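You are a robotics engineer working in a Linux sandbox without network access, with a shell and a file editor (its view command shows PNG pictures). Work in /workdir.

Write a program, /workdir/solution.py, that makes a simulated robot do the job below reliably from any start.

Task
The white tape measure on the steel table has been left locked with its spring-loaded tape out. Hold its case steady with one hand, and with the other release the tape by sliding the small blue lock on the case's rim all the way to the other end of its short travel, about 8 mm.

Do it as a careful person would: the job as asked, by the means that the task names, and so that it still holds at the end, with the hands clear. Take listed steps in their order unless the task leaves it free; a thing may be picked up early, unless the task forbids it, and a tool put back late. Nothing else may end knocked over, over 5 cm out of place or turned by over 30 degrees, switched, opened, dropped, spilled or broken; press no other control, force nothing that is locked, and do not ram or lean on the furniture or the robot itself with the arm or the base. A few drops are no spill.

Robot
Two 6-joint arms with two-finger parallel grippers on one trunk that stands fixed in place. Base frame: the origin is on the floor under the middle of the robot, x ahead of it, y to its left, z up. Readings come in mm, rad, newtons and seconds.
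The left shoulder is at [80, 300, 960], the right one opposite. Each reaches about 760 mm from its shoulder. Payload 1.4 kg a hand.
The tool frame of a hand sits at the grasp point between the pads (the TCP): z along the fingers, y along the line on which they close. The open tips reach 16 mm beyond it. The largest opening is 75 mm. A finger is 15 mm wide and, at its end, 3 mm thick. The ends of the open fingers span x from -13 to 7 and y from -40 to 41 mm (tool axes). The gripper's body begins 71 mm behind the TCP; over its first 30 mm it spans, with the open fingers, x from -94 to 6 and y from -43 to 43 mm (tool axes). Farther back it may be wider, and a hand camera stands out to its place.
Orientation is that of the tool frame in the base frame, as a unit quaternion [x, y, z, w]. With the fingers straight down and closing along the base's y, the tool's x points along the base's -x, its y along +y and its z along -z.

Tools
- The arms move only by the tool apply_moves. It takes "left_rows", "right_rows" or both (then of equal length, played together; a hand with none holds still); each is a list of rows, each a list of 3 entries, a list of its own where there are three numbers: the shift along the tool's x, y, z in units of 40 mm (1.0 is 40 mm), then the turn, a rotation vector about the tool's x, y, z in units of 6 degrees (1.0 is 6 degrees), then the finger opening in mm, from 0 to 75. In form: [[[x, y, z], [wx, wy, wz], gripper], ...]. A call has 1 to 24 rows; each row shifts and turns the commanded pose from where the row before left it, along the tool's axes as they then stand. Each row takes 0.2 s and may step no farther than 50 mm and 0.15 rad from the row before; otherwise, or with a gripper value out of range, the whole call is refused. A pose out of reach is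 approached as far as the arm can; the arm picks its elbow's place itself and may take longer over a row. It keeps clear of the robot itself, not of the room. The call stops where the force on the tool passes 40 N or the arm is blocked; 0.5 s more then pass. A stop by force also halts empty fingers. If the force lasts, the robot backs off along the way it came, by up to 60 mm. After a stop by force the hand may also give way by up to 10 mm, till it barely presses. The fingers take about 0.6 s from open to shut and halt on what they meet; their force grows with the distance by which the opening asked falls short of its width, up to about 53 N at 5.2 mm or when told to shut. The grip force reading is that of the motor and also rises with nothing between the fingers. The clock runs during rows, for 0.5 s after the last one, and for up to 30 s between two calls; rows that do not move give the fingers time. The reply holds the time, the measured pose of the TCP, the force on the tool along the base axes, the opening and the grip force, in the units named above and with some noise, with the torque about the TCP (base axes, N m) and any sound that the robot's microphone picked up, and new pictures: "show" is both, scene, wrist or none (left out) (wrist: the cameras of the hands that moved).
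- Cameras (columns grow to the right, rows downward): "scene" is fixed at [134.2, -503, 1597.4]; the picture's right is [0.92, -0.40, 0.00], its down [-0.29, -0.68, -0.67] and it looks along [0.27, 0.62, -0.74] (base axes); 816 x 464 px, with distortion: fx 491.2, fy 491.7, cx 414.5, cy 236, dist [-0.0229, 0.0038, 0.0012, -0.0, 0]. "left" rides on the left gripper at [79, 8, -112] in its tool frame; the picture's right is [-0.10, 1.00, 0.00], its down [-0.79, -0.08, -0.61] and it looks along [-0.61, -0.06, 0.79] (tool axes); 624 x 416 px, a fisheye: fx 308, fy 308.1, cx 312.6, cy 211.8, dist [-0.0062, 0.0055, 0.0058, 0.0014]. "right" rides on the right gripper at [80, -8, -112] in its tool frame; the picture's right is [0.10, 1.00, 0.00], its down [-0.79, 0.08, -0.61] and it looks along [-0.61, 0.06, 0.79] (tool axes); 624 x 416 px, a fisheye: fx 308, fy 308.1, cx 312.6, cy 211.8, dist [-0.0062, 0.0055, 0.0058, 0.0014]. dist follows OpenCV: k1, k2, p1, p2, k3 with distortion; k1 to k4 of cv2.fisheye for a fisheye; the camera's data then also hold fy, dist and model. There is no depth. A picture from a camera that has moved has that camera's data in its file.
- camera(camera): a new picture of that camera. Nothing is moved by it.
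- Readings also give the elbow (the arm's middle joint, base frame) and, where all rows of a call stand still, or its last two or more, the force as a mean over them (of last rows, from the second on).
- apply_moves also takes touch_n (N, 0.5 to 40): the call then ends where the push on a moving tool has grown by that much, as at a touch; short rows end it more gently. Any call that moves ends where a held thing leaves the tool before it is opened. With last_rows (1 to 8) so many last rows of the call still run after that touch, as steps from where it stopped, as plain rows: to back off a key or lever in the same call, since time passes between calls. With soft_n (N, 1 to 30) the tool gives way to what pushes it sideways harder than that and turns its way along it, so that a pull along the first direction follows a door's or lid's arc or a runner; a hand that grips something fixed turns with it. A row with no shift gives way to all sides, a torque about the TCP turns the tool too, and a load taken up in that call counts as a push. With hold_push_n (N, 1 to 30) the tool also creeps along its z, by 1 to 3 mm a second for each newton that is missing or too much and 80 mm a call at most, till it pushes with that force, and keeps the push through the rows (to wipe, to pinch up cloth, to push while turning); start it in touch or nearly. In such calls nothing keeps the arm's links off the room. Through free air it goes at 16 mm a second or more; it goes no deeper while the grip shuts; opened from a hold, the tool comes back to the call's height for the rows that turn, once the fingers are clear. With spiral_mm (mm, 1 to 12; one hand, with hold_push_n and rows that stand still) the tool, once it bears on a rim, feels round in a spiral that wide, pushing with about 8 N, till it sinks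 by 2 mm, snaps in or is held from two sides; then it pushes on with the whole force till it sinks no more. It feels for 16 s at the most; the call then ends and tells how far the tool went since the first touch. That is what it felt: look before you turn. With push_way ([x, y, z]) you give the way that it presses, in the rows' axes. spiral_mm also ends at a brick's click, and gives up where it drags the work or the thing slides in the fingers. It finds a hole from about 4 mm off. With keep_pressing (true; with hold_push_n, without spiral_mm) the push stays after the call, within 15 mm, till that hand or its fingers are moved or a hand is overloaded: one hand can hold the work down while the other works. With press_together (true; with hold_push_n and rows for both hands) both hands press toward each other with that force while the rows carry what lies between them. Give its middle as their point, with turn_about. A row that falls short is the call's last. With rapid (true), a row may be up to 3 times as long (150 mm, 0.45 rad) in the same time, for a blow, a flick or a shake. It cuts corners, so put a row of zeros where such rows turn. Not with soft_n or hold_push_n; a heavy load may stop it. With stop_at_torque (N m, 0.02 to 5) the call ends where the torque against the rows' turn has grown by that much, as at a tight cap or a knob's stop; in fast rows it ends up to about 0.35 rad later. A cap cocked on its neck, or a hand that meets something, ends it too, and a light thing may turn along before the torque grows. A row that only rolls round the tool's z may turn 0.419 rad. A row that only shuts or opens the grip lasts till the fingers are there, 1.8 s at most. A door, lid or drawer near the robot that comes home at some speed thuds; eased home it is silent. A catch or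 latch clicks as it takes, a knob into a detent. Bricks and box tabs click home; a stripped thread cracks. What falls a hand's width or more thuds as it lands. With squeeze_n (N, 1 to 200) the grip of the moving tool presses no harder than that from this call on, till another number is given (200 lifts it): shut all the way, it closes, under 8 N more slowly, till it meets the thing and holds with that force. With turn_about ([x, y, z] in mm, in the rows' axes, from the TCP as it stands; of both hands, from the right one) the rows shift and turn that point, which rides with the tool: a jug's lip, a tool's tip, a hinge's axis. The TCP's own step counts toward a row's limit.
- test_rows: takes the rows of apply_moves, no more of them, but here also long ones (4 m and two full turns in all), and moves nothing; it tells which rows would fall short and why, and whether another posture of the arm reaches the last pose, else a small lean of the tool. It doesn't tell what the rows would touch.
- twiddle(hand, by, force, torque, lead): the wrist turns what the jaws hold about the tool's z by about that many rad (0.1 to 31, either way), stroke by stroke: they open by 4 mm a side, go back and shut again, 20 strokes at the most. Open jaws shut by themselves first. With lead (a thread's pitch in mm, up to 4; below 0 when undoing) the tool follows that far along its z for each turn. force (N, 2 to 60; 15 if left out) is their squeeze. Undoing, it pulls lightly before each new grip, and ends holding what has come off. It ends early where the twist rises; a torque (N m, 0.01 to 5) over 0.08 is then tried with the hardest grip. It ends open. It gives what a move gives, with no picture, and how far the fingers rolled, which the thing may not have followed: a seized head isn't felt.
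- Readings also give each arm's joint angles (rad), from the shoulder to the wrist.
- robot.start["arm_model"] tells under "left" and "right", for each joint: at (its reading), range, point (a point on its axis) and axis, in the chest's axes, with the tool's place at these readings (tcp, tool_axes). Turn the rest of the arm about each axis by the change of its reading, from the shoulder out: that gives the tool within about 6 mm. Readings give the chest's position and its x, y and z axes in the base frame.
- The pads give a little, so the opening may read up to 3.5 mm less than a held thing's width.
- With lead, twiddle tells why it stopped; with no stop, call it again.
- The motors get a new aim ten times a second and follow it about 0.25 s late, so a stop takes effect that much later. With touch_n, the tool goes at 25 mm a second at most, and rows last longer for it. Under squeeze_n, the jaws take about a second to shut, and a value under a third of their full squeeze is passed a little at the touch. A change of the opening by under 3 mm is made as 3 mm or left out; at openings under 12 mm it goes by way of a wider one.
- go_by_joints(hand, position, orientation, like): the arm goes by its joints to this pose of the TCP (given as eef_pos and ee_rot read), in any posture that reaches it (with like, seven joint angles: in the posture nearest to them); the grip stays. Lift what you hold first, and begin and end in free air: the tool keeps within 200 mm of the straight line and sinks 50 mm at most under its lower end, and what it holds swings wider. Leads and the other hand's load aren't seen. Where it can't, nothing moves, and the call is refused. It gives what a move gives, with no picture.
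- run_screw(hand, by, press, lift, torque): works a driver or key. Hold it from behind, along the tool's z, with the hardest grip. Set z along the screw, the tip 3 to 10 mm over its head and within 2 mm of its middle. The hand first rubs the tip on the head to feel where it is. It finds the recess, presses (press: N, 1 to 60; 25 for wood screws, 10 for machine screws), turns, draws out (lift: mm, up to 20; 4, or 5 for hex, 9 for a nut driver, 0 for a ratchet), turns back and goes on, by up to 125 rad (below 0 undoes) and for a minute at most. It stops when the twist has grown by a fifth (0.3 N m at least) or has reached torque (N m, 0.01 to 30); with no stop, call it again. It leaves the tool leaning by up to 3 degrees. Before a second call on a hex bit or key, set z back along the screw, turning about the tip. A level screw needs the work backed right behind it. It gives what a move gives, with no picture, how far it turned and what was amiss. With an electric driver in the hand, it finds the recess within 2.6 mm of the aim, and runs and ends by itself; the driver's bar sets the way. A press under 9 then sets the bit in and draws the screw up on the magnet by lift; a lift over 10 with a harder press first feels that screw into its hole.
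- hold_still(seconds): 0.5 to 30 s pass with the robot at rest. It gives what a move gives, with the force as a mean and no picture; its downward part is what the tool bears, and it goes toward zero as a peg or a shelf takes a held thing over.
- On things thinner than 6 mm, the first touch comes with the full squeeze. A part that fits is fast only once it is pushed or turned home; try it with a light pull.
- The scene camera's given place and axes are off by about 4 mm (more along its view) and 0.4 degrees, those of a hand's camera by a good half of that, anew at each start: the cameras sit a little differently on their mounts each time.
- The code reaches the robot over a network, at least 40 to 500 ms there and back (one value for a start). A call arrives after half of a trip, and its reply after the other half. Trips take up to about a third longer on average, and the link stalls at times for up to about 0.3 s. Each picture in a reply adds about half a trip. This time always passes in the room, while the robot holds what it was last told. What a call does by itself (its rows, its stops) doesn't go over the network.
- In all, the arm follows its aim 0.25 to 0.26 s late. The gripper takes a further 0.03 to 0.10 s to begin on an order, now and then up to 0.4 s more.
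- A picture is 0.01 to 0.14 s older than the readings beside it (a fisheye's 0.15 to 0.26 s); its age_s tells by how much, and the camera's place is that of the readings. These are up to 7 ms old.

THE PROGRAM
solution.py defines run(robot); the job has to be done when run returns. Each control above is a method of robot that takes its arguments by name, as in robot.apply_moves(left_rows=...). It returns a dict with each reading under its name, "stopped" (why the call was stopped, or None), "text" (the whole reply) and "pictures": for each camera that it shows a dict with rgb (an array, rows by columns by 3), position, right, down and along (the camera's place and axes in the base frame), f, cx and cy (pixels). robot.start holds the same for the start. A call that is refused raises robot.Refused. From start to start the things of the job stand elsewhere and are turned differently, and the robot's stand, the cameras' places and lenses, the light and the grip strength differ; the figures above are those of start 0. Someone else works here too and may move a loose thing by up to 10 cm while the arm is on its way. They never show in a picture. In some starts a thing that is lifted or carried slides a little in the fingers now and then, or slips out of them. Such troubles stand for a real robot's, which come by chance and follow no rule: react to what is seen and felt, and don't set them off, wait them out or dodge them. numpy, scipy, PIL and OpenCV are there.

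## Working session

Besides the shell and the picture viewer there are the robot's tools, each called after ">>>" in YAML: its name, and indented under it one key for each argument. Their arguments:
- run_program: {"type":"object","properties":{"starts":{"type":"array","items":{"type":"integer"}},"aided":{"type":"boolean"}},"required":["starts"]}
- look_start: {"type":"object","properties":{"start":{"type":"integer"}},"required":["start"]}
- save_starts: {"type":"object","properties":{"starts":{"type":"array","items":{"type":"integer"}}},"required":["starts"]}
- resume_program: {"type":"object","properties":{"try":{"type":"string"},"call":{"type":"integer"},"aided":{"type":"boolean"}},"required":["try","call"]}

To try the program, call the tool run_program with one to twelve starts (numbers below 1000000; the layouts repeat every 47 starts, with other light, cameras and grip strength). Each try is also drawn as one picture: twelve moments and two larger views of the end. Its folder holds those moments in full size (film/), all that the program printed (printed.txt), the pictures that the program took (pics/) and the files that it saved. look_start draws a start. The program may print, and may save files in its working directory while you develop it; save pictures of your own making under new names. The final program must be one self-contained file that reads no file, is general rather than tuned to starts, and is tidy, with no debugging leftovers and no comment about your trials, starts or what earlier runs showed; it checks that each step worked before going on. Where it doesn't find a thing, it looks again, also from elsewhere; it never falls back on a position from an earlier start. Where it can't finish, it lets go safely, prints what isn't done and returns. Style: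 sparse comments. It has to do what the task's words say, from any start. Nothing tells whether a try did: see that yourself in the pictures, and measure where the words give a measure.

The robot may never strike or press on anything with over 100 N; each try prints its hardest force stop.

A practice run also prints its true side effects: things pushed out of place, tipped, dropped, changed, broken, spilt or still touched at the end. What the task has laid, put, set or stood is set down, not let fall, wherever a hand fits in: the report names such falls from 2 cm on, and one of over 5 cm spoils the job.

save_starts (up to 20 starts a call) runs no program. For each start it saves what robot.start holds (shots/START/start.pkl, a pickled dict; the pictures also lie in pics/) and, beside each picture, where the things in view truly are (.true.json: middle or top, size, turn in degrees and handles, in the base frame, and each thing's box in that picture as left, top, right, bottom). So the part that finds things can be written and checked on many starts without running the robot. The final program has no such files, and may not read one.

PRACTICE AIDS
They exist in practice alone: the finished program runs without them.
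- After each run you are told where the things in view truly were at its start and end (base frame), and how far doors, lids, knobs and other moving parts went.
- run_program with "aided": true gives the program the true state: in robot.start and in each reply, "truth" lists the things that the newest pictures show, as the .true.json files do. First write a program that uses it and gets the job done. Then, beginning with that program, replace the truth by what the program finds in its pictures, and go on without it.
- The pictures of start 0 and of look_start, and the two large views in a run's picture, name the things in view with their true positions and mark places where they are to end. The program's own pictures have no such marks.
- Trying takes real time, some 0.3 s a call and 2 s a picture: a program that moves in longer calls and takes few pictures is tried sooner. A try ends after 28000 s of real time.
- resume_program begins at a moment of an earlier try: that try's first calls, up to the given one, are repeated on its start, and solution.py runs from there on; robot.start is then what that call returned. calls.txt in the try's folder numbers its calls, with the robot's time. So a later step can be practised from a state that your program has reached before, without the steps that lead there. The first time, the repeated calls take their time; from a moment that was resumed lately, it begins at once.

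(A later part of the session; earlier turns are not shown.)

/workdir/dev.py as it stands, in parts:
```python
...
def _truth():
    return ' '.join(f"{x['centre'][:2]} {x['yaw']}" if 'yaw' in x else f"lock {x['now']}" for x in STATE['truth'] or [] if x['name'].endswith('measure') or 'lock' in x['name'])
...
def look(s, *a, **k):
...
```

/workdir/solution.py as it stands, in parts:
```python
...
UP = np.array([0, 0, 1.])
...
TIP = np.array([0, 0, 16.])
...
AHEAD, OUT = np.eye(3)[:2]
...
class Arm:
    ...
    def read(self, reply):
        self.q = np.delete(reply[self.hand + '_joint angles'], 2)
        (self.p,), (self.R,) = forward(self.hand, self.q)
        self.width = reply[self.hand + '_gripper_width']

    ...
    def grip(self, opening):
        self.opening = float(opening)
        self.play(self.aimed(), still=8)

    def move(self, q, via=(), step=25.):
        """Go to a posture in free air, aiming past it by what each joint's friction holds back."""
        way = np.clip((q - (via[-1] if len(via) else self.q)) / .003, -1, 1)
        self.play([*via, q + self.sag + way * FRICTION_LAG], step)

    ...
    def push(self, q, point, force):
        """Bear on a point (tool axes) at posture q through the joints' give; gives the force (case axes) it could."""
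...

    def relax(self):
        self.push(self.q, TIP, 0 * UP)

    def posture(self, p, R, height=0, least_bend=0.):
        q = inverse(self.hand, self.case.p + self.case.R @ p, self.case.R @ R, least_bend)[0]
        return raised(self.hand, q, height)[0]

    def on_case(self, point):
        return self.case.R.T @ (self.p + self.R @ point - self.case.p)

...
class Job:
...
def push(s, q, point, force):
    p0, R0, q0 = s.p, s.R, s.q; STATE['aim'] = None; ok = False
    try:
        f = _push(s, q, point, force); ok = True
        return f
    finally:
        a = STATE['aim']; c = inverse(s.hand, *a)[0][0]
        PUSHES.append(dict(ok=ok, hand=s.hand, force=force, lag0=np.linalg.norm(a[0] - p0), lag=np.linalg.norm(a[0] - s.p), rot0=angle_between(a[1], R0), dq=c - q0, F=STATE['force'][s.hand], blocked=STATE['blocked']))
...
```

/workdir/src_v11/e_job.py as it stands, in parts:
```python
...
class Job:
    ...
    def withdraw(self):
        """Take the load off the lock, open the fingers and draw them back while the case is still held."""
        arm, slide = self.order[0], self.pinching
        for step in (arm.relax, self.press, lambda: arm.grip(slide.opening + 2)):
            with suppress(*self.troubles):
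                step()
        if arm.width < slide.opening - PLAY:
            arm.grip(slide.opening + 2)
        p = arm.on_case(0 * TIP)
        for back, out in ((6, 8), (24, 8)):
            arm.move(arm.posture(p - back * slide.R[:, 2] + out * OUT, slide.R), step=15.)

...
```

>>> run_program:
  starts: [311,315,318]
  aided: true

```text
start 311: the program ran to its end; ended at 253 s after 171 calls; force stops 0; side effects: none; picture: runs/046_start311/film.png
truly, at the start (base frame, mm): second tape measure middle [541.0, 99.0, 885.0], turned -98.0 degrees; second tape lock slider middle [581.0, 79.0, 885.0], slid to 8.0 (shut 0.0, open 8.0); second fourth tape length middle [503.0, 57.0, 885.0], slid to 35.5 (shut 0.0, open 220.0); second tape hook middle [492.0, -8.0, 885.0], slid to 90.5 (shut 0.0, open 275.0)
truly, at the end (base frame, mm): second tape measure middle [541.0, 99.0, 885.0], turned -97.0 degrees; second tape lock slider middle [582.0, 88.0, 885.0], slid to 0.0 (shut 0.0, open 8.0); second tape hook middle [504.0, 82.0, 885.0], slid to -0.0 (shut 0.0, open 275.0)
truly, parts that move: second tape lock slider slides from 0 (shut) to 8 (open) mm: 8 at the start, 0 to 8 on the way, 0 at the end; second fourth tape length slides from 0 (shut) to 220 (open) mm: 35.5 at the start, -0 to 35.5 on the way, -0 at the end; second tape hook slides from 0 (shut) to 275 (open) mm: 90.5 at the start, -0 to 90.5 on the way, -0 at the end; second first tape length slides from 0 (shut) to 55 (open) mm: -0 at the start, -0 to -0 on the way, -0 at the end; second third tape length slides from 0 (shut) to 165 (open) mm: -0 at the start, -0 to -0 on the way, -0 at the end
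N17 looks 19 miss [0.2, 1.5, -1.6] w24/25: 6>1.8 6>1.8 7>2.6 7>3.2 8>4.8 8>5.4 9>7.8 9>7.7 10>7.7 L=-0.25 The lock is at the other end of its travel.

start 315: the program ran to its end; ended at 185 s after 182 calls; force stops 0; side effects: none; picture: runs/046_start315/film.png
truly, at the start (base frame, mm): second tape measure middle [638.0, 12.0, 885.0], turned 129.0 degrees; second tape lock slider middle [597.0, -4.0, 885.0], slid to 8.0 (shut 0.0, open 8.0); second tape hook middle [594.0, 121.0, 885.0], slid to 90.5 (shut 0.0, open 275.0); second fourth tape length middle [634.0, 69.0, 885.0], slid to 35.5 (shut 0.0, open 220.0)
truly, at the end (base frame, mm): second tape measure middle [638.0, 12.0, 885.0], turned 130.0 degrees; second tape lock slider middle [602.0, -11.0, 885.0], slid to 0.0 (shut 0.0, open 8.0)
truly, parts that move: second tape lock slider slides from 0 (shut) to 8 (open) mm: 8 at the start, -0 to 8 on the way, 0 at the end; second tape hook slides from 0 (shut) to 275 (open) mm: 90.5 at the start, -0 to 90.5 on the way, -0 at the end; second fourth tape length slides from 0 (shut) to 220 (open) mm: 35.5 at the start, -0 to 35.5 on the way, -0 at the end; second first tape length slides from 0 (shut) to 55 (open) mm: -0 at the start, -0 to -0 on the way, -0 at the end; second third tape length slides from 0 (shut) to 165 (open) mm: -0 at the start, -0 to -0 on the way, -0 at the end
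N9 looks 17 miss [0.8, -0.8, -0.6] w28/27: 8>0.9 9>2.2 9>2.7 10>4.0 10>6.6 10>8.0 10>8.0 11>8.0 L=0.0 The lock is at the other end of its travel.

start 318: the program ran to its end; ended at 228 s after 157 calls; force stops 0; side effects: none; picture: runs/046_start318/film.png
truly, at the start (base frame, mm): second tape measure middle [631.0, 77.0, 885.0], turned 31.0 degrees; second tape lock slider middle [621.0, 120.0, 885.0], slid to 8.0 (shut 0.0, open 8.0); second fourth tape length middle [688.0, 73.0, 885.0], slid to 35.5 (shut 0.0, open 220.0); second tape hook middle [745.0, 105.0, 885.0], slid to 90.5 (shut 0.0, open 275.0)
truly, at the end (base frame, mm): second tape measure middle [631.0, 77.0, 885.0], turned 31.0 degrees; second tape lock slider middle [615.0, 116.0, 885.0], slid to 0.4 (shut 0.0, open 8.0); second tape hook middle [668.0, 59.0, 885.0], slid to -0.0 (shut 0.0, open 275.0)
truly, parts that move: second tape lock slider slides from 0 (shut) to 8 (open) mm: 8 at the start, -0 to 8 on the way, 0.4 at the end; second fourth tape length slides from 0 (shut) to 220 (open) mm: 35.5 at the start, -0 to 35.5 on the way, -0 at the end; second tape hook slides from 0 (shut) to 275 (open) mm: 90.5 at the start, -0 to 90.5 on the way, -0 at the end
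FORCED FLIP !the tape measure lies the other way rou N7 looks 18 miss [-0.1, -0.7, 0.4] w24/25: 4>3.8 4>4.1 5>5.3 5>6.6 5>8.0 5>8.0 L=0.25 The lock is at the other end of its travel.
```

```bash
cd /workdir && cat > x7.py <<'E'


def withdraw(self):
    arm, slide = self.order[0], self.pinching
    def tell(tag):
        try: arm.look()
        except Setback: pass
        BRIEF.append('%s:%s tip%s w%.0f' % (tag, _truth().split('lock')[-1], arm.on_case(TIP).round(1).tolist(), arm.width))
    tell('before')
    for tag, step in (('relax', arm.relax), ('press', self.press), ('open', lambda: arm.grip(slide.opening + 2))):
        with suppress(*self.troubles):
            step()
        tell(tag)
    p = arm.on_case(0 * TIP)
    for back, out in ((6, 8), (24, 8)):
        arm.move(arm.posture(p - back * slide.R[:, 2] + out * OUT, slide.R), step=15.)
        tell('back')
Job.withdraw = withdraw
E
cat src/[a-e]_*.py dev.py x7.py > solution.py; python3 -c "import solution"
```

```text
(no output)
```

>>> run_program:
  starts: [318,298]
  aided: true

```text
start 318: the program ran to its end; ended at 194 s after 137 calls; force stops 0; side effects: none; picture: runs/047_start318/film.png
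truly, at the start (base frame, mm): second tape measure middle [631.0, 77.0, 885.0], turned 31.0 degrees; second tape lock slider middle [621.0, 120.0, 885.0], slid to 8.0 (shut 0.0, open 8.0); second fourth tape length middle [688.0, 73.0, 885.0], slid to 35.5 (shut 0.0, open 220.0); second tape hook middle [745.0, 105.0, 885.0], slid to 90.5 (shut 0.0, open 275.0)
truly, at the end (base frame, mm): second tape measure middle [631.0, 77.0, 885.0], turned 32.0 degrees; second tape lock slider middle [614.0, 116.0, 885.0], slid to 0.0 (shut 0.0, open 8.0); second tape hook middle [668.0, 60.0, 885.0], slid to -0.0 (shut 0.0, open 275.0)
truly, parts that move: second tape lock slider slides from 0 (shut) to 8 (open) mm: 8 at the start, -0 to 8 on the way, 0 at the end; second fourth tape length slides from 0 (shut) to 220 (open) mm: 35.5 at the start, -0 to 35.5 on the way, -0 at the end; second tape hook slides from 0 (shut) to 275 (open) mm: 90.5 at the start, -0 to 90.5 on the way, -0 at the end
N7 looks 16 miss [0.1, -0.5, 1.0] w25/26: 3>0.9 4>1.0 5>5.4 5>8.0 5>8.0 before: -0.0 tip[6.2, 44.3, -0.8] w24 relax: -0.0 tip[6.0, 44.3, -0.8] w24 press: -0.0 tip[6.2, 44.2, -0.8] w24 open: 0.0 tip[6.0, 43.1, -0.6] w38 back: 0.0 tip[2.3, 52.6, 0.5] w38 back: 0.0 tip[3.3, 64.7, 14.1] w38 L=0.0 The lock is at the other end of its travel.

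start 298: the program ran to its end; ended at 178 s after 141 calls; force stops 0; side effects: none; picture: runs/047_start298/film.png
truly, at the start (base frame, mm): second tape measure middle [572.0, 105.0, 885.0], turned 119.0 degrees; second tape lock slider middle [528.0, 97.0, 885.0], slid to 8.0 (shut 0.0, open 8.0); second tape hook middle [548.0, 220.0, 885.0], slid to 90.5 (shut 0.0, open 275.0); second fourth tape length middle [578.0, 161.0, 885.0], slid to 35.5 (shut 0.0, open 220.0)
truly, at the end (base frame, mm): second tape measure middle [572.0, 105.0, 885.0], turned 119.0 degrees; second tape lock slider middle [533.0, 90.0, 885.0], slid to 0.0 (shut 0.0, open 8.0)
truly, parts that move: second tape lock slider slides from 0 (shut) to 8 (open) mm: 8 at the start, -0 to 8 on the way, 0 at the end; second tape hook slides from 0 (shut) to 275 (open) mm: 90.5 at the start, -0 to 90.5 on the way, -0 at the end; second fourth tape length slides from 0 (shut) to 220 (open) mm: 35.5 at the start, -0 to 35.5 on the way, -0 at the end
N15 looks 17 miss [-0.4, -0.8, 1.7] w24/26: 3>0.9 4>2.4 4>4.6 4>7.0 4>8.0 4>7.9 before: -0.0 tip[6.4, 44.1, -0.2] w24 relax: -0.0 tip[6.2, 44.0, -0.2] w24 press: -0.0 tip[6.4, 44.1, -0.1] w24 open: 0.0 tip[5.8, 43.7, 0.7] w38 back: 0.0 tip[3.9, 56.2, -0.5] w38 back: 0.0 tip[1.4, 68.2, 14.9] w38 L=0.25 The lock is at the other end of its travel.
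```

```bash
cd /workdir && python3 - <<'E'
f='src/e_job.py'; t=open(f).read()
old='''        """Take the load off the lock, open the fingers and draw them back while the case is still held."""
        arm, slide = self.order[0], self.pinching
        for step in (arm.relax, self.press, lambda: arm.grip(slide.opening + 2)):
'''
new='''        """Ease the pull to a newton, open the fingers and draw them back while the case is still held."""
        arm, slide = self.order[0], self.pinching
        for step in (lambda: arm.push(arm.q, TIP, -AHEAD), self.press, lambda: arm.grip(slide.opening + 2)):
'''
assert old in t; t=t.replace(old,new)
open(f,'w').write(t)
import glob
for f in glob.glob('src/*.py'):
    t=open(f).read()
    if 'def relax' in t:
        t=t.replace('''    def relax(self):
        self.push(self.q, TIP, 0 * UP)
''','''    def relax(self, to=0 * UP):
        self.push(self.q, TIP, to)
'''); open(f,'w').write(t)
f='src/e_job.py'; t=open(f).read(); open(f,'w').write(t.replace('arm.push(arm.q, TIP, -AHEAD)','arm.relax(-AHEAD)'))
E
./mk.sh final && rm -rf src_v12 && cp -r src src_v12 && cp solution.py final_v5.py && awk 'length>120' solution.py; diff final_v4.py solution.py | grep '^>' | cut -c1-130
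```

```text
> class TurnedRound(Setback):
>     """A close look has shown the case to lie the other way round."""
> 
>     def __init__(self, case):
>         super().__init__('the tape measure lies the other way round')
>         self.case = case
> 
> 
> NAME = grid(np.r_[-18:-8, 9:19], np.arange(1.5, 6), [HALF[2]])  # white print, which only the lock's side of it has
> CLEAR_LEAD = 25  # edge points
> def print_contrast(view, case):
>     """How much lighter the label is where the name should be than across from there."""
>     uv = view.pixel(case.p + np.stack([NAME, NAME * [1, -1, 1]]) @ case.R.T)
>     name, across = sample(view.rgb[..., 0], uv).clip(1)
>     return np.median(np.log(name / across) * ~sample(view.hidden, uv).any(0))
> 
> 
> def fit_either_way(view, guess):
>     """Fit the case as guessed or turned round, which looks nearly the same; also gives that fit's lead."""
>     for _ in range(2):
>         ways = [SimpleNamespace(p=guess.p, R=guess.R @ rotz(turn)) for turn in (0, np.pi)]
>         fits = [fit_case(view, way, way.R, (3, 3, 10, 10), (4, 3, 2, 2, 1.5)) for way in ways]
>         guess = max(fits, key=lambda f: f.edges)
>     scores = [fit.edges + 60 * print_contrast(view, fit) for fit in fits]
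>     return fits[np.argmax(scores)], np.ptp(scores)
> def on_table(case):
>     return SimpleNamespace(p=np.r_[case.p[:2], TABLE_Z + HALF[2]], R=rotz(yaw_of(case.R)))
> 
> 
>         fit, lead = fit_either_way(view, guess)
>         if fit.label >= 24 and fit.edges >= 90 and lead > CLEAR_LEAD:
>             return on_table(fit)
>     def relax(self, to=0 * UP):
>         self.push(self.q, TIP, to)
>             if clear and doubt > 50:
>                 better, lead = fit_either_way(view, fit)
>                 if lead > CLEAR_LEAD and angle_between(better.R, fit.R) > 2:
>                     raise TurnedRound(on_table(better))
>         self.holding = self.pinching = self.just_seen = None
>         case = self.just_seen or next(filter(None, map(find_case, self.views_of_table())), None)
>         self.just_seen = None
>         """Ease the pull to a newton, open the fingers and draw them back while the case is still held."""
>         for step in (lambda: arm.relax(-AHEAD), self.press, lambda: arm.grip(slide.opening + 2)):
>             if isinstance(why, TurnedRound):
>                 self.just_seen = why.case
```

>>> run_program:
  starts: [319,320,321,322,323,324,325,326,327,328,329,358]
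  aided: false

```text
start 319: the program ran to its end; ended at 163 s after 133 calls; force stops 0; side effects: none; picture: runs/048_start319/film.png
truly, at the start (base frame, mm): second tape measure middle [526.0, -42.0, 885.0], turned 64.0 degrees; second tape lock slider middle [494.0, -11.0, 885.0], slid to 8.0 (shut 0.0, open 8.0); second tape hook middle [606.0, 44.0, 885.0], slid to 90.5 (shut 0.0, open 275.0); second fourth tape length middle [575.0, -14.0, 885.0], slid to 35.5 (shut 0.0, open 220.0)
truly, at the end (base frame, mm): second tape measure middle [526.0, -42.0, 885.0], turned 64.0 degrees; second tape lock slider middle [491.0, -18.0, 885.0], slid to 0.0 (shut 0.0, open 8.0); second tape hook middle [567.0, -37.0, 885.0], slid to -0.0 (shut 0.0, open 275.0)
truly, parts that move: second tape lock slider slides from 0 (shut) to 8 (open) mm: 8 at the start, -0 to 8 on the way, 0 at the end; second tape hook slides from 0 (shut) to 275 (open) mm: 90.5 at the start, -0 to 90.5 on the way, -0 at the end; second fourth tape length slides from 0 (shut) to 220 (open) mm: 35.5 at the start, -0 to 35.5 on the way, -0 at the end
The lock is at the other end of its travel.

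start 320: the program ran to its end; ended at 178 s after 143 calls; force stops 0; side effects: none; picture: runs/048_start320/film.png
truly, at the start (base frame, mm): second tape measure middle [482.0, 12.0, 885.0], turned 89.0 degrees; second tape lock slider middle [440.0, 26.0, 885.0], slid to 8.0 (shut 0.0, open 8.0); second tape hook middle [517.0, 124.0, 885.0], slid to 90.5 (shut 0.0, open 275.0); second fourth tape length middle [515.0, 58.0, 885.0], slid to 35.5 (shut 0.0, open 220.0)
truly, at the end (base frame, mm): second tape measure middle [482.0, 12.0, 885.0], turned 90.0 degrees; second tape lock slider middle [440.0, 18.0, 885.0], slid to 0.0 (shut 0.0, open 8.0); second tape hook middle [517.0, 34.0, 885.0], slid to -0.0 (shut 0.0, open 275.0)
truly, parts that move: second tape lock slider slides from 0 (shut) to 8 (open) mm: 8 at the start, -0 to 8 on the way, 0 at the end; second tape hook slides from 0 (shut) to 275 (open) mm: 90.5 at the start, -0 to 90.5 on the way, -0 at the end; second fourth tape length slides from 0 (shut) to 220 (open) mm: 35.5 at the start, -0 to 35.5 on the way, -0 at the end
The lock is at the other end of its travel.

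start 321: the program ran to its end; ended at 194 s after 149 calls; force stops 0; side effects: none; picture: runs/048_start321/film.png
truly, at the start (base frame, mm): second tape measure middle [522.0, 185.0, 885.0], turned 36.0 degrees; second tape lock slider middle [509.0, 227.0, 885.0], slid to 8.0 (shut 0.0, open 8.0); second fourth tape length middle [579.0, 186.0, 885.0], slid to 35.5 (shut 0.0, open 220.0); second tape hook middle [634.0, 223.0, 885.0], slid to 90.5 (shut 0.0, open 275.0)
truly, at the end (base frame, mm): second tape measure middle [522.0, 183.0, 885.0], turned 37.0 degrees; second tape lock slider middle [501.0, 220.0, 885.0], slid to 0.0 (shut 0.0, open 8.0); second tape hook middle [560.0, 169.0, 885.0], slid to -0.0 (shut 0.0, open 275.0)
truly, parts that move: second tape lock slider slides from 0 (shut) to 8 (open) mm: 8 at the start, -0 to 8 on the way, 0 at the end; second fourth tape length slides from 0 (shut) to 220 (open) mm: 35.5 at the start, -0 to 35.5 on the way, -0 at the end; second tape hook slides from 0 (shut) to 275 (open) mm: 90.5 at the start, -0 to 90.5 on the way, -0 at the end
The lock is at the other end of its travel.

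start 322: the program ran to its end; ended at 141 s after 141 calls; force stops 0; side effects: none; picture: runs/048_start322/film.png
truly, at the start (base frame, mm): second tape measure middle [492.0, 93.0, 885.0], turned -49.0 degrees; second tape lock slider middle [533.0, 110.0, 885.0], slid to 8.0 (shut 0.0, open 8.0); second first tape length middle [474.0, 63.0, 885.0], slid to -0.0 (shut 0.0, open 55.0); second fourth tape length middle [498.0, 37.0, 885.0], slid to 35.5 (shut 0.0, open 220.0); second tape hook middle [539.0, -15.0, 885.0], slid to 90.5 (shut 0.0, open 275.0)
truly, at the end (base frame, mm): second tape measure middle [492.0, 94.0, 885.0], turned -49.0 degrees; second tape lock slider middle [528.0, 117.0, 885.0], slid to 0.0 (shut 0.0, open 8.0); second tape hook middle [481.0, 54.0, 885.0], slid to -0.0 (shut 0.0, open 275.0)
truly, parts that move: second tape lock slider slides from 0 (shut) to 8 (open) mm: 8 at the start, -0 to 8 on the way, 0 at the end; second first tape length slides from 0 (shut) to 55 (open) mm: -0 at the start, -0 to -0 on the way, -0 at the end; second fourth tape length slides from 0 (shut) to 220 (open) mm: 35.5 at the start, -0 to 35.5 on the way, -0 at the end; second tape hook slides from 0 (shut) to 275 (open) mm: 90.5 at the start, -0 to 90.5 on the way, -0 at the end
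The lock is at the other end of its travel.

start 323: the program ran to its end; ended at 191 s after 162 calls; force stops 0; side effects: none; picture: runs/048_start323/film.png
truly, at the start (base frame, mm): second tape measure middle [637.0, 78.0, 885.0], turned -113.0 degrees; second tape lock slider middle [670.0, 49.0, 885.0], slid to 8.0 (shut 0.0, open 8.0); second fourth tape length middle [589.0, 48.0, 885.0], slid to 35.5 (shut 0.0, open 220.0); second tape hook middle [562.0, -13.0, 885.0], slid to 90.5 (shut 0.0, open 275.0)
truly, at the end (base frame, mm): second tape measure middle [637.0, 78.0, 885.0], turned -113.0 degrees; second tape lock slider middle [673.0, 57.0, 885.0], slid to 0.0 (shut 0.0, open 8.0); second tape hook middle [597.0, 71.0, 885.0], slid to -0.0 (shut 0.0, open 275.0)
truly, parts that move: second tape lock slider slides from 0 (shut) to 8 (open) mm: 8 at the start, 0 to 8 on the way, 0 at the end; second fourth tape length slides from 0 (shut) to 220 (open) mm: 35.5 at the start, -0 to 35.5 on the way, -0 at the end; second tape hook slides from 0 (shut) to 275 (open) mm: 90.5 at the start, -0 to 90.5 on the way, -0 at the end; second third tape length slides from 0 (shut) to 165 (open) mm: -0 at the start, -0 to -0 on the way, -0 at the end; second first tape length slides from 0 (shut) to 55 (open) mm: -0 at the start, -0 to -0 on the way, -0 at the end
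The lock is at the other end of its travel.

start 324: the program ran to its end; ended at 169 s after 125 calls; force stops 0; side effects: none; picture: runs/048_start324/film.png
truly, at the start (base frame, mm): second tape measure middle [548.0, 169.0, 885.0], turned 136.0 degrees; second tape lock slider middle [509.0, 148.0, 885.0], slid to 8.0 (shut 0.0, open 8.0); second tape hook middle [491.0, 272.0, 885.0], slid to 90.5 (shut 0.0, open 275.0); second fourth tape length middle [537.0, 225.0, 885.0], slid to 35.5 (shut 0.0, open 220.0)
truly, at the end (base frame, mm): second tape measure middle [548.0, 169.0, 885.0], turned 136.0 degrees; second tape lock slider middle [514.0, 143.0, 885.0], slid to 0.0 (shut 0.0, open 8.0); second tape hook middle [556.0, 209.0, 885.0], slid to -0.0 (shut 0.0, open 275.0)
truly, parts that move: second tape lock slider slides from 0 (shut) to 8 (open) mm: 8 at the start, -0 to 8 on the way, 0 at the end; second tape hook slides from 0 (shut) to 275 (open) mm: 90.5 at the start, -0 to 90.5 on the way, -0 at the end; second fourth tape length slides from 0 (shut) to 220 (open) mm: 35.5 at the start, -0 to 35.5 on the way, -0 at the end
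The lock is at the other end of its travel.

start 325: the program ran to its end; ended at 162 s after 136 calls; force stops 0; side effects: none; picture: runs/048_start325/film.png
truly, at the start (base frame, mm): second tape measure middle [608.0, -53.0, 885.0], turned 19.0 degrees; second tape lock slider middle [607.0, -9.0, 885.0], slid to 8.0 (shut 0.0, open 8.0); second fourth tape length middle [663.0, -68.0, 885.0], slid to 35.5 (shut 0.0, open 220.0); second tape hook middle [726.0, -48.0, 885.0], slid to 90.5 (shut 0.0, open 275.0)
truly, at the end (base frame, mm): second tape measure middle [607.0, -52.0, 885.0], turned 23.0 degrees; second tape lock slider middle [596.0, -11.0, 885.0], slid to 0.0 (shut 0.0, open 8.0); second tape hook middle [640.0, -75.0, 885.0], slid to -0.0 (shut 0.0, open 275.0)
truly, parts that move: second tape lock slider slides from 0 (shut) to 8 (open) mm: 8 at the start, -0 to 8 on the way, 0 at the end; second fourth tape length slides from 0 (shut) to 220 (open) mm: 35.5 at the start, -0 to 35.5 on the way, -0 at the end; second tape hook slides from 0 (shut) to 275 (open) mm: 90.5 at the start, -0 to 90.5 on the way, -0 at the end
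The lock is at the other end of its travel.

start 326: the program ran to its end; ended at 223 s after 177 calls; force stops 0; side effects: none; picture: runs/048_start326/film.png
truly, at the start (base frame, mm): second tape measure middle [533.0, -19.0, 885.0], turned -57.0 degrees; second tape lock slider middle [576.0, -8.0, 885.0], slid to 8.0 (shut 0.0, open 8.0); second tape hook middle [565.0, -132.0, 885.0], slid to 90.5 (shut 0.0, open 275.0); second fourth tape length middle [531.0, -76.0, 885.0], slid to 35.5 (shut 0.0, open 220.0); second first tape length middle [511.0, -46.0, 885.0], slid to -0.0 (shut 0.0, open 55.0)
truly, at the end (base frame, mm): second tape measure middle [533.0, -19.0, 885.0], turned -57.0 degrees; second tape lock slider middle [571.0, -1.0, 885.0], slid to 0.0 (shut 0.0, open 8.0); second tape hook middle [516.0, -57.0, 885.0], slid to -0.0 (shut 0.0, open 275.0)
truly, parts that move: second tape lock slider slides from 0 (shut) to 8 (open) mm: 8 at the start, -0 to 8 on the way, 0 at the end; second tape hook slides from 0 (shut) to 275 (open) mm: 90.5 at the start, -0 to 90.5 on the way, -0 at the end; second fourth tape length slides from 0 (shut) to 220 (open) mm: 35.5 at the start, -0 to 35.5 on the way, -0 at the end; second first tape length slides from 0 (shut) to 55 (open) mm: -0 at the start, -0 to -0 on the way, -0 at the end
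The lock is at the other end of its travel.

start 327: the program ran to its end; ended at 173 s after 149 calls; force stops 0; side effects: none; picture: runs/048_start327/film.png
truly, at the start (base frame, mm): second tape measure middle [616.0, 22.0, 885.0], turned -13.0 degrees; second tape lock slider middle [639.0, 59.0, 885.0], slid to 8.0 (shut 0.0, open 8.0); second fourth tape length middle [654.0, -20.0, 885.0], slid to 35.5 (shut 0.0, open 220.0); second tape hook middle [718.0, -38.0, 885.0], slid to 90.5 (shut 0.0, open 275.0)
truly, at the end (base frame, mm): second tape measure middle [616.0, 22.0, 885.0], turned -13.0 degrees; second tape lock slider middle [632.0, 61.0, 885.0], slid to 0.0 (shut 0.0, open 8.0); second tape hook middle [630.0, -17.0, 885.0], slid to -0.0 (shut 0.0, open 275.0)
truly, parts that move: second tape lock slider slides from 0 (shut) to 8 (open) mm: 8 at the start, -0 to 8 on the way, 0 at the end; second fourth tape length slides from 0 (shut) to 220 (open) mm: 35.5 at the start, -0 to 35.5 on the way, -0 at the end; second tape hook slides from 0 (shut) to 275 (open) mm: 90.5 at the start, -0 to 90.5 on the way, -0 at the end
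The lock is at the other end of its travel.

start 328: the program ran to its end; ended at 166 s after 159 calls; force stops 0; side effects: none; picture: runs/048_start328/film.png
truly, at the start (base frame, mm): second tape measure middle [651.0, -93.0, 885.0], turned 97.0 degrees; second tape lock slider middle [608.0, -84.0, 885.0], slid to 8.0 (shut 0.0, open 8.0); second fourth tape length middle [677.0, -43.0, 885.0], slid to 35.5 (shut 0.0, open 220.0); second tape hook middle [671.0, 23.0, 885.0], slid to 90.5 (shut 0.0, open 275.0)
truly, at the end (base frame, mm): second tape measure middle [651.0, -93.0, 885.0], turned 97.0 degrees; second tape lock slider middle [609.0, -93.0, 885.0], slid to 0.0 (shut 0.0, open 8.0); second tape hook middle [682.0, -67.0, 885.0], slid to -0.0 (shut 0.0, open 275.0)
truly, parts that move: second tape lock slider slides from 0 (shut) to 8 (open) mm: 8 at the start, -0 to 8 on the way, 0 at the end; second fourth tape length slides from 0 (shut) to 220 (open) mm: 35.5 at the start, -0 to 35.5 on the way, -0 at the end; second tape hook slides from 0 (shut) to 275 (open) mm: 90.5 at the start, -0 to 90.5 on the way, -0 at the end
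The lock is at the other end of its travel.

start 329: the program ran to its end; ended at 182 s after 142 calls; force stops 0; side effects: none; picture: runs/048_start329/film.png
truly, at the start (base frame, mm): second tape measure middle [493.0, 166.0, 885.0], turned 120.0 degrees; second tape lock slider middle [450.0, 157.0, 885.0], slid to 8.0 (shut 0.0, open 8.0); second tape hook middle [467.0, 281.0, 885.0], slid to 90.5 (shut 0.0, open 275.0)
truly, at the end (base frame, mm): second tape measure middle [493.0, 166.0, 885.0], turned 120.0 degrees; second tape lock slider middle [454.0, 150.0, 885.0], slid to 0.0 (shut 0.0, open 8.0); second tape hook middle [512.0, 202.0, 885.0], slid to -0.0 (shut 0.0, open 275.0)
truly, parts that move: second tape lock slider slides from 0 (shut) to 8 (open) mm: 8 at the start, -0 to 8 on the way, 0 at the end; second tape hook slides from 0 (shut) to 275 (open) mm: 90.5 at the start, -0 to 90.5 on the way, -0 at the end; second fourth tape length slides from 0 (shut) to 220 (open) mm: 35.5 at the start, -0 to 35.5 on the way, -0 at the end
The lock is at the other end of its travel.

start 358: the program ran to its end; ended at 364 s after 289 calls; force stops 0; side effects: none; picture: runs/048_start358/film.png
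truly, at the start (base frame, mm): second tape measure middle [541.0, 99.0, 885.0], turned -98.0 degrees; second tape lock slider middle [581.0, 79.0, 885.0], slid to 8.0 (shut 0.0, open 8.0); second first tape length middle [507.0, 92.0, 885.0], slid to -0.0 (shut 0.0, open 55.0); second fourth tape length middle [503.0, 57.0, 885.0], slid to 35.5 (shut 0.0, open 220.0); second tape hook middle [492.0, -8.0, 885.0], slid to 90.5 (shut 0.0, open 275.0)
truly, at the end (base frame, mm): second tape measure middle [541.0, 99.0, 885.0], turned -97.0 degrees; second tape lock slider middle [582.0, 88.0, 885.0], slid to 0.0 (shut 0.0, open 8.0); second tape hook middle [504.0, 82.0, 885.0], slid to -0.0 (shut 0.0, open 275.0)
truly, parts that move: second tape lock slider slides from 0 (shut) to 8 (open) mm: 8 at the start, -0 to 8 on the way, 0 at the end; second first tape length slides from 0 (shut) to 55 (open) mm: -0 at the start, -0 to -0 on the way, -0 at the end; second fourth tape length slides from 0 (shut) to 220 (open) mm: 35.5 at the start, -0 to 35.5 on the way, -0 at the end; second tape hook slides from 0 (shut) to 275 (open) mm: 90.5 at the start, -0 to 90.5 on the way, -0 at the end; second third tape length slides from 0 (shut) to 165 (open) mm: -0 at the start, -0 to -0 on the way, -0 at the end
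The lock is at the other end of its travel.
```

>>> run_program:
  starts: [334,335,336,338,345,347,349,356,359,362,363,364]
  aided: false

```text
start 334: the program ran to its end; ended at 342 s after 274 calls; force stops 0; side effects: none; picture: runs/049_start334/film.png
truly, at the start (base frame, mm): second tape measure middle [621.0, 244.0, 885.0], turned -149.0 degrees; second tape lock slider middle [631.0, 201.0, 885.0], slid to 8.0 (shut 0.0, open 8.0); second tape hook middle [507.0, 215.0, 885.0], slid to 90.5 (shut 0.0, open 275.0); second fourth tape length middle [564.0, 248.0, 885.0], slid to 35.5 (shut 0.0, open 220.0)
truly, at the end (base frame, mm): second tape measure middle [620.0, 218.0, 885.0], turned -157.0 degrees; second tape lock slider middle [630.0, 177.0, 885.0], slid to 0.0 (shut 0.0, open 8.0); second tape hook middle [586.0, 241.0, 885.0], slid to -0.0 (shut 0.0, open 275.0)
truly, parts that move: second tape lock slider slides from 0 (shut) to 8 (open) mm: 8 at the start, -0 to 8 on the way, 0 at the end; second tape hook slides from 0 (shut) to 275 (open) mm: 90.5 at the start, -0 to 90.5 on the way, -0 at the end; second fourth tape length slides from 0 (shut) to 220 (open) mm: 35.5 at the start, -0 to 35.5 on the way, -0 at the end; second first tape length slides from 0 (shut) to 55 (open) mm: -0 at the start, -0 to -0 on the way, -0 at the end; second third tape length slides from 0 (shut) to 165 (open) mm: -0 at the start, -0 to -0 on the way, -0 at the end
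The lock is at the other end of its travel.

start 335: the program ran to its end; ended at 199 s after 154 calls; force stops 0; side effects: none; picture: runs/049_start335/film.png
truly, at the start (base frame, mm): second tape measure middle [627.0, -58.0, 885.0], turned 6.0 degrees; second tape lock slider middle [637.0, -15.0, 885.0], slid to 8.0 (shut 0.0, open 8.0); second fourth tape length middle [677.0, -85.0, 885.0], slid to 35.5 (shut 0.0, open 220.0); second tape hook middle [743.0, -81.0, 885.0], slid to 90.5 (shut 0.0, open 275.0)
truly, at the end (base frame, mm): second tape measure middle [627.0, -58.0, 885.0], turned 6.0 degrees; second tape lock slider middle [628.0, -16.0, 885.0], slid to 0.0 (shut 0.0, open 8.0)
truly, parts that move: second tape lock slider slides from 0 (shut) to 8 (open) mm: 8 at the start, -0 to 8 on the way, 0 at the end; second fourth tape length slides from 0 (shut) to 220 (open) mm: 35.5 at the start, -0 to 35.5 on the way, -0 at the end; second tape hook slides from 0 (shut) to 275 (open) mm: 90.5 at the start, -0 to 90.5 on the way, -0 at the end
The lock is at the other end of its travel.

start 336: the program ran to its end; ended at 257 s after 238 calls; force stops 0; side effects: none; picture: runs/049_start336/film.png
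truly, at the start (base frame, mm): second tape measure middle [621.0, 186.0, 885.0], turned -67.0 degrees; second tape lock slider middle [665.0, 189.0, 885.0], slid to 8.0 (shut 0.0, open 8.0); second fourth tape length middle [609.0, 131.0, 885.0], slid to 35.5 (shut 0.0, open 220.0); second tape hook middle [632.0, 69.0, 885.0], slid to 90.5 (shut 0.0, open 275.0)
truly, at the end (base frame, mm): second tape measure middle [594.0, 165.0, 885.0], turned -49.0 degrees; second tape lock slider middle [630.0, 188.0, 885.0], slid to 0.0 (shut 0.0, open 8.0); second tape hook middle [583.0, 125.0, 885.0], slid to -0.0 (shut 0.0, open 275.0)
truly, parts that move: second tape lock slider slides from 0 (shut) to 8 (open) mm: 8 at the start, -0 to 8 on the way, 0 at the end; second fourth tape length slides from 0 (shut) to 220 (open) mm: 35.5 at the start, -0 to 35.5 on the way, -0 at the end; second tape hook slides from 0 (shut) to 275 (open) mm: 90.5 at the start, -0 to 90.5 on the way, -0 at the end
The lock is at the other end of its travel.

start 338: the program ran to its end; ended at 212 s after 161 calls; force stops 0; side effects: none; picture: runs/049_start338/film.png
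truly, at the start (base frame, mm): second tape measure middle [609.0, 33.0, 885.0], turned -105.0 degrees; second tape lock slider middle [646.0, 8.0, 885.0], slid to 8.0 (shut 0.0, open 8.0); second tape hook middle [546.0, -67.0, 885.0], slid to 90.5 (shut 0.0, open 275.0); second fourth tape length middle [565.0, -3.0, 885.0], slid to 35.5 (shut 0.0, open 220.0)
truly, at the end (base frame, mm): second tape measure middle [609.0, 33.0, 885.0], turned -105.0 degrees; second tape lock slider middle [648.0, 16.0, 885.0], slid to 0.0 (shut 0.0, open 8.0); second tape hook middle [570.0, 20.0, 885.0], slid to -0.0 (shut 0.0, open 275.0)
truly, parts that move: second tape lock slider slides from 0 (shut) to 8 (open) mm: 8 at the start, -0 to 8 on the way, 0 at the end; second tape hook slides from 0 (shut) to 275 (open) mm: 90.5 at the start, -0 to 90.5 on the way, -0 at the end; second fourth tape length slides from 0 (shut) to 220 (open) mm: 35.5 at the start, -0 to 35.5 on the way, -0 at the end; second third tape length slides from 0 (shut) to 165 (open) mm: -0 at the start, -0 to -0 on the way, -0 at the end; second first tape length slides from 0 (shut) to 55 (open) mm: -0 at the start, -0 to -0 on the way, -0 at the end
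The lock is at the other end of its travel.

start 345: the program ran to its end; ended at 156 s after 136 calls; force stops 0; side effects: none; picture: runs/049_start345/film.png
truly, at the start (base frame, mm): second tape measure middle [572.0, 105.0, 885.0], turned 119.0 degrees; second tape lock slider middle [528.0, 97.0, 885.0], slid to 8.0 (shut 0.0, open 8.0); second tape hook middle [548.0, 220.0, 885.0], slid to 90.5 (shut 0.0, open 275.0); second fourth tape length middle [578.0, 161.0, 885.0], slid to 35.5 (shut 0.0, open 220.0)
truly, at the end (base frame, mm): second tape measure middle [572.0, 105.0, 885.0], turned 119.0 degrees; second tape lock slider middle [532.0, 90.0, 885.0], slid to 0.0 (shut 0.0, open 8.0)
truly, parts that move: second tape lock slider slides from 0 (shut) to 8 (open) mm: 8 at the start, -0 to 8 on the way, 0 at the end; second tape hook slides from 0 (shut) to 275 (open) mm: 90.5 at the start, -0 to 90.5 on the way, -0 at the end; second fourth tape length slides from 0 (shut) to 220 (open) mm: 35.5 at the start, -0 to 35.5 on the way, -0 at the end
The lock is at the other end of its travel.

start 347: the program ran to its end; ended at 257 s after 213 calls; force stops 0; side effects: none; picture: runs/049_start347/film.png
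truly, at the start (base frame, mm): second tape measure middle [564.0, 228.0, 885.0], turned 127.0 degrees; second tape lock slider middle [522.0, 214.0, 885.0], slid to 8.0 (shut 0.0, open 8.0); second tape hook middle [523.0, 338.0, 885.0], slid to 90.5 (shut 0.0, open 275.0)
truly, at the end (base frame, mm): second tape measure middle [539.0, 212.0, 885.0], turned 124.0 degrees; second tape lock slider middle [500.0, 194.0, 885.0], slid to 0.0 (shut 0.0, open 8.0); second tape hook middle [555.0, 249.0, 885.0], slid to -0.0 (shut 0.0, open 275.0)
truly, parts that move: second tape lock slider slides from 0 (shut) to 8 (open) mm: 8 at the start, 0 to 8 on the way, 0 at the end; second tape hook slides from 0 (shut) to 275 (open) mm: 90.5 at the start, -0 to 90.5 on the way, -0 at the end; second fourth tape length slides from 0 (shut) to 220 (open) mm: 35.5 at the start, -0 to 35.5 on the way, -0 at the end
The lock is at the other end of its travel.

start 349: the program ran to its end; ended at 166 s after 154 calls; force stops 0; side effects: none; picture: runs/049_start349/film.png
truly, at the start (base frame, mm): second tape measure middle [609.0, 156.0, 885.0], turned 99.0 degrees; second tape lock slider middle [565.0, 163.0, 885.0], slid to 8.0 (shut 0.0, open 8.0); second tape hook middle [625.0, 273.0, 885.0], slid to 90.5 (shut 0.0, open 275.0)
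truly, at the end (base frame, mm): second tape measure middle [609.0, 156.0, 885.0], turned 100.0 degrees; second tape lock slider middle [567.0, 155.0, 885.0], slid to 0.0 (shut 0.0, open 8.0)
truly, parts that move: second tape lock slider slides from 0 (shut) to 8 (open) mm: 8 at the start, -0 to 8 on the way, 0 at the end; second tape hook slides from 0 (shut) to 275 (open) mm: 90.5 at the start, -0 to 90.5 on the way, -0 at the end; second fourth tape length slides from 0 (shut) to 220 (open) mm: 35.5 at the start, -0 to 35.5 on the way, -0 at the end
The lock is at the other end of its travel.

start 356: the program ran to its end; ended at 173 s after 164 calls; force stops 0; side effects: none; picture: runs/049_start356/film.png
truly, at the start (base frame, mm): second tape measure middle [541.0, 277.0, 885.0], turned -49.0 degrees; second tape lock slider middle [582.0, 294.0, 885.0], slid to 8.0 (shut 0.0, open 8.0)
truly, at the end (base frame, mm): second tape measure middle [536.0, 279.0, 885.0], turned -44.0 degrees; second tape lock slider middle [569.0, 305.0, 885.0], slid to 0.0 (shut 0.0, open 8.0)
truly, parts that move: second tape lock slider slides from 0 (shut) to 8 (open) mm: 8 at the start, -0 to 8 on the way, 0 at the end; second fourth tape length slides from 0 (shut) to 220 (open) mm: 35.5 at the start, -0 to 35.5 on the way, -0 at the end; second tape hook slides from 0 (shut) to 275 (open) mm: 90.5 at the start, -0 to 90.5 on the way, -0 at the end
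The lock is at the other end of its travel.

start 359: the program ran to its end; ended at 323 s after 256 calls; force stops 0; side effects: none; picture: runs/049_start359/film.png
truly, at the start (base frame, mm): second tape measure middle [584.0, 244.0, 885.0], turned -123.0 degrees; second tape lock slider middle [611.0, 209.0, 885.0], slid to 8.0 (shut 0.0, open 8.0); second fourth tape length middle [531.0, 223.0, 885.0], slid to 35.5 (shut 0.0, open 220.0); second tape hook middle [494.0, 168.0, 885.0], slid to 90.5 (shut 0.0, open 275.0)
truly, at the end (base frame, mm): second tape measure middle [565.0, 221.0, 885.0], turned -129.0 degrees; second tape lock slider middle [593.0, 190.0, 885.0], slid to 0.0 (shut 0.0, open 8.0); second tape hook middle [524.0, 226.0, 885.0], slid to -0.0 (shut 0.0, open 275.0)
truly, parts that move: second tape lock slider slides from 0 (shut) to 8 (open) mm: 8 at the start, -0 to 8 on the way, 0 at the end; second fourth tape length slides from 0 (shut) to 220 (open) mm: 35.5 at the start, -0 to 35.5 on the way, -0 at the end; second tape hook slides from 0 (shut) to 275 (open) mm: 90.5 at the start, -0 to 90.5 on the way, -0 at the end; second third tape length slides from 0 (shut) to 165 (open) mm: -0 at the start, -0 to -0 on the way, -0 at the end; second first tape length slides from 0 (shut) to 55 (open) mm: -0 at the start, -0 to -0 on the way, -0 at the end
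The lock is at the other end of its travel.

start 362: the program ran to its end; ended at 193 s after 190 calls; force stops 0; side effects: none; picture: runs/049_start362/film.png
truly, at the start (base frame, mm): second tape measure middle [638.0, 12.0, 885.0], turned 129.0 degrees; second tape lock slider middle [597.0, -4.0, 885.0], slid to 8.0 (shut 0.0, open 8.0); second tape hook middle [594.0, 121.0, 885.0], slid to 90.5 (shut 0.0, open 275.0); second fourth tape length middle [634.0, 69.0, 885.0], slid to 35.5 (shut 0.0, open 220.0)
truly, at the end (base frame, mm): second tape measure middle [638.0, 12.0, 885.0], turned 130.0 degrees; second tape lock slider middle [602.0, -11.0, 885.0], slid to 0.0 (shut 0.0, open 8.0); second tape hook middle [651.0, 51.0, 885.0], slid to -0.0 (shut 0.0, open 275.0)
truly, parts that move: second tape lock slider slides from 0 (shut) to 8 (open) mm: 8 at the start, -0 to 8 on the way, 0 at the end; second tape hook slides from 0 (shut) to 275 (open) mm: 90.5 at the start, -0 to 90.5 on the way, -0 at the end; second fourth tape length slides from 0 (shut) to 220 (open) mm: 35.5 at the start, -0 to 35.5 on the way, -0 at the end; second first tape length slides from 0 (shut) to 55 (open) mm: -0 at the start, -0 to -0 on the way, -0 at the end; second third tape length slides from 0 (shut) to 165 (open) mm: -0 at the start, -0 to -0 on the way, -0 at the end
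The lock is at the other end of its travel.

start 363: the program ran to its end; ended at 156 s after 142 calls; force stops 0; side effects: none; picture: runs/049_start363/film.png
truly, at the start (base frame, mm): second tape measure middle [631.0, 31.0, 885.0], turned 24.0 degrees; second tape lock slider middle [626.0, 75.0, 885.0], slid to 8.0 (shut 0.0, open 8.0); second fourth tape length middle [687.0, 21.0, 885.0], slid to 35.5 (shut 0.0, open 220.0); second tape hook middle [748.0, 46.0, 885.0], slid to 90.5 (shut 0.0, open 275.0)
truly, at the end (base frame, mm): second tape measure middle [630.0, 31.0, 885.0], turned 25.0 degrees; second tape lock slider middle [618.0, 72.0, 885.0], slid to 0.0 (shut 0.0, open 8.0); second tape hook middle [665.0, 10.0, 885.0], slid to -0.0 (shut 0.0, open 275.0)
truly, parts that move: second tape lock slider slides from 0 (shut) to 8 (open) mm: 8 at the start, -0 to 8 on the way, 0 at the end; second fourth tape length slides from 0 (shut) to 220 (open) mm: 35.5 at the start, -0 to 35.5 on the way, -0 at the end; second tape hook slides from 0 (shut) to 275 (open) mm: 90.5 at the start, -0 to 90.5 on the way, -0 at the end
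The lock is at the other end of its travel.

start 364: the program ran to its end; ended at 312 s after 235 calls; force stops 0; side effects: none; picture: runs/049_start364/film.png
truly, at the start (base frame, mm): second tape measure middle [611.0, -29.0, 885.0], turned -51.0 degrees; second tape lock slider middle [652.0, -13.0, 885.0], slid to 8.0 (shut 0.0, open 8.0); second tape hook middle [656.0, -138.0, 885.0], slid to 90.5 (shut 0.0, open 275.0); second fourth tape length middle [615.0, -86.0, 885.0], slid to 35.5 (shut 0.0, open 220.0)
truly, at the end (base frame, mm): second tape measure middle [583.0, -9.0, 885.0], turned -43.0 degrees; second tape lock slider middle [616.0, 17.0, 885.0], slid to 0.0 (shut 0.0, open 8.0)
truly, parts that move: second tape lock slider slides from 0 (shut) to 8 (open) mm: 8 at the start, 0 to 8 on the way, 0 at the end; second tape hook slides from 0 (shut) to 275 (open) mm: 90.5 at the start, -0 to 90.5 on the way, -0 at the end; second fourth tape length slides from 0 (shut) to 220 (open) mm: 35.5 at the start, 35.1 to 35.5 on the way, 35.1 at the end
The lock is at the other end of its travel.
```

```bash
cd /workdir && cmp solution.py final_v5.py && echo same; wc -l solution.py; ls runs | tail -15; ls runs/049_start364; cat runs/049_start364/printed.txt | tail -30
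```

```text
same
1166 solution.py
048_start328
048_start329
048_start358
049_start334
049_start335
049_start336
049_start338
049_start345
049_start347
049_start349
049_start356
049_start359
049_start362
049_start363
049_start364
calls.txt
film
film.png
pics
printed.txt
solution.py
The lock is at the other end of its travel.
```

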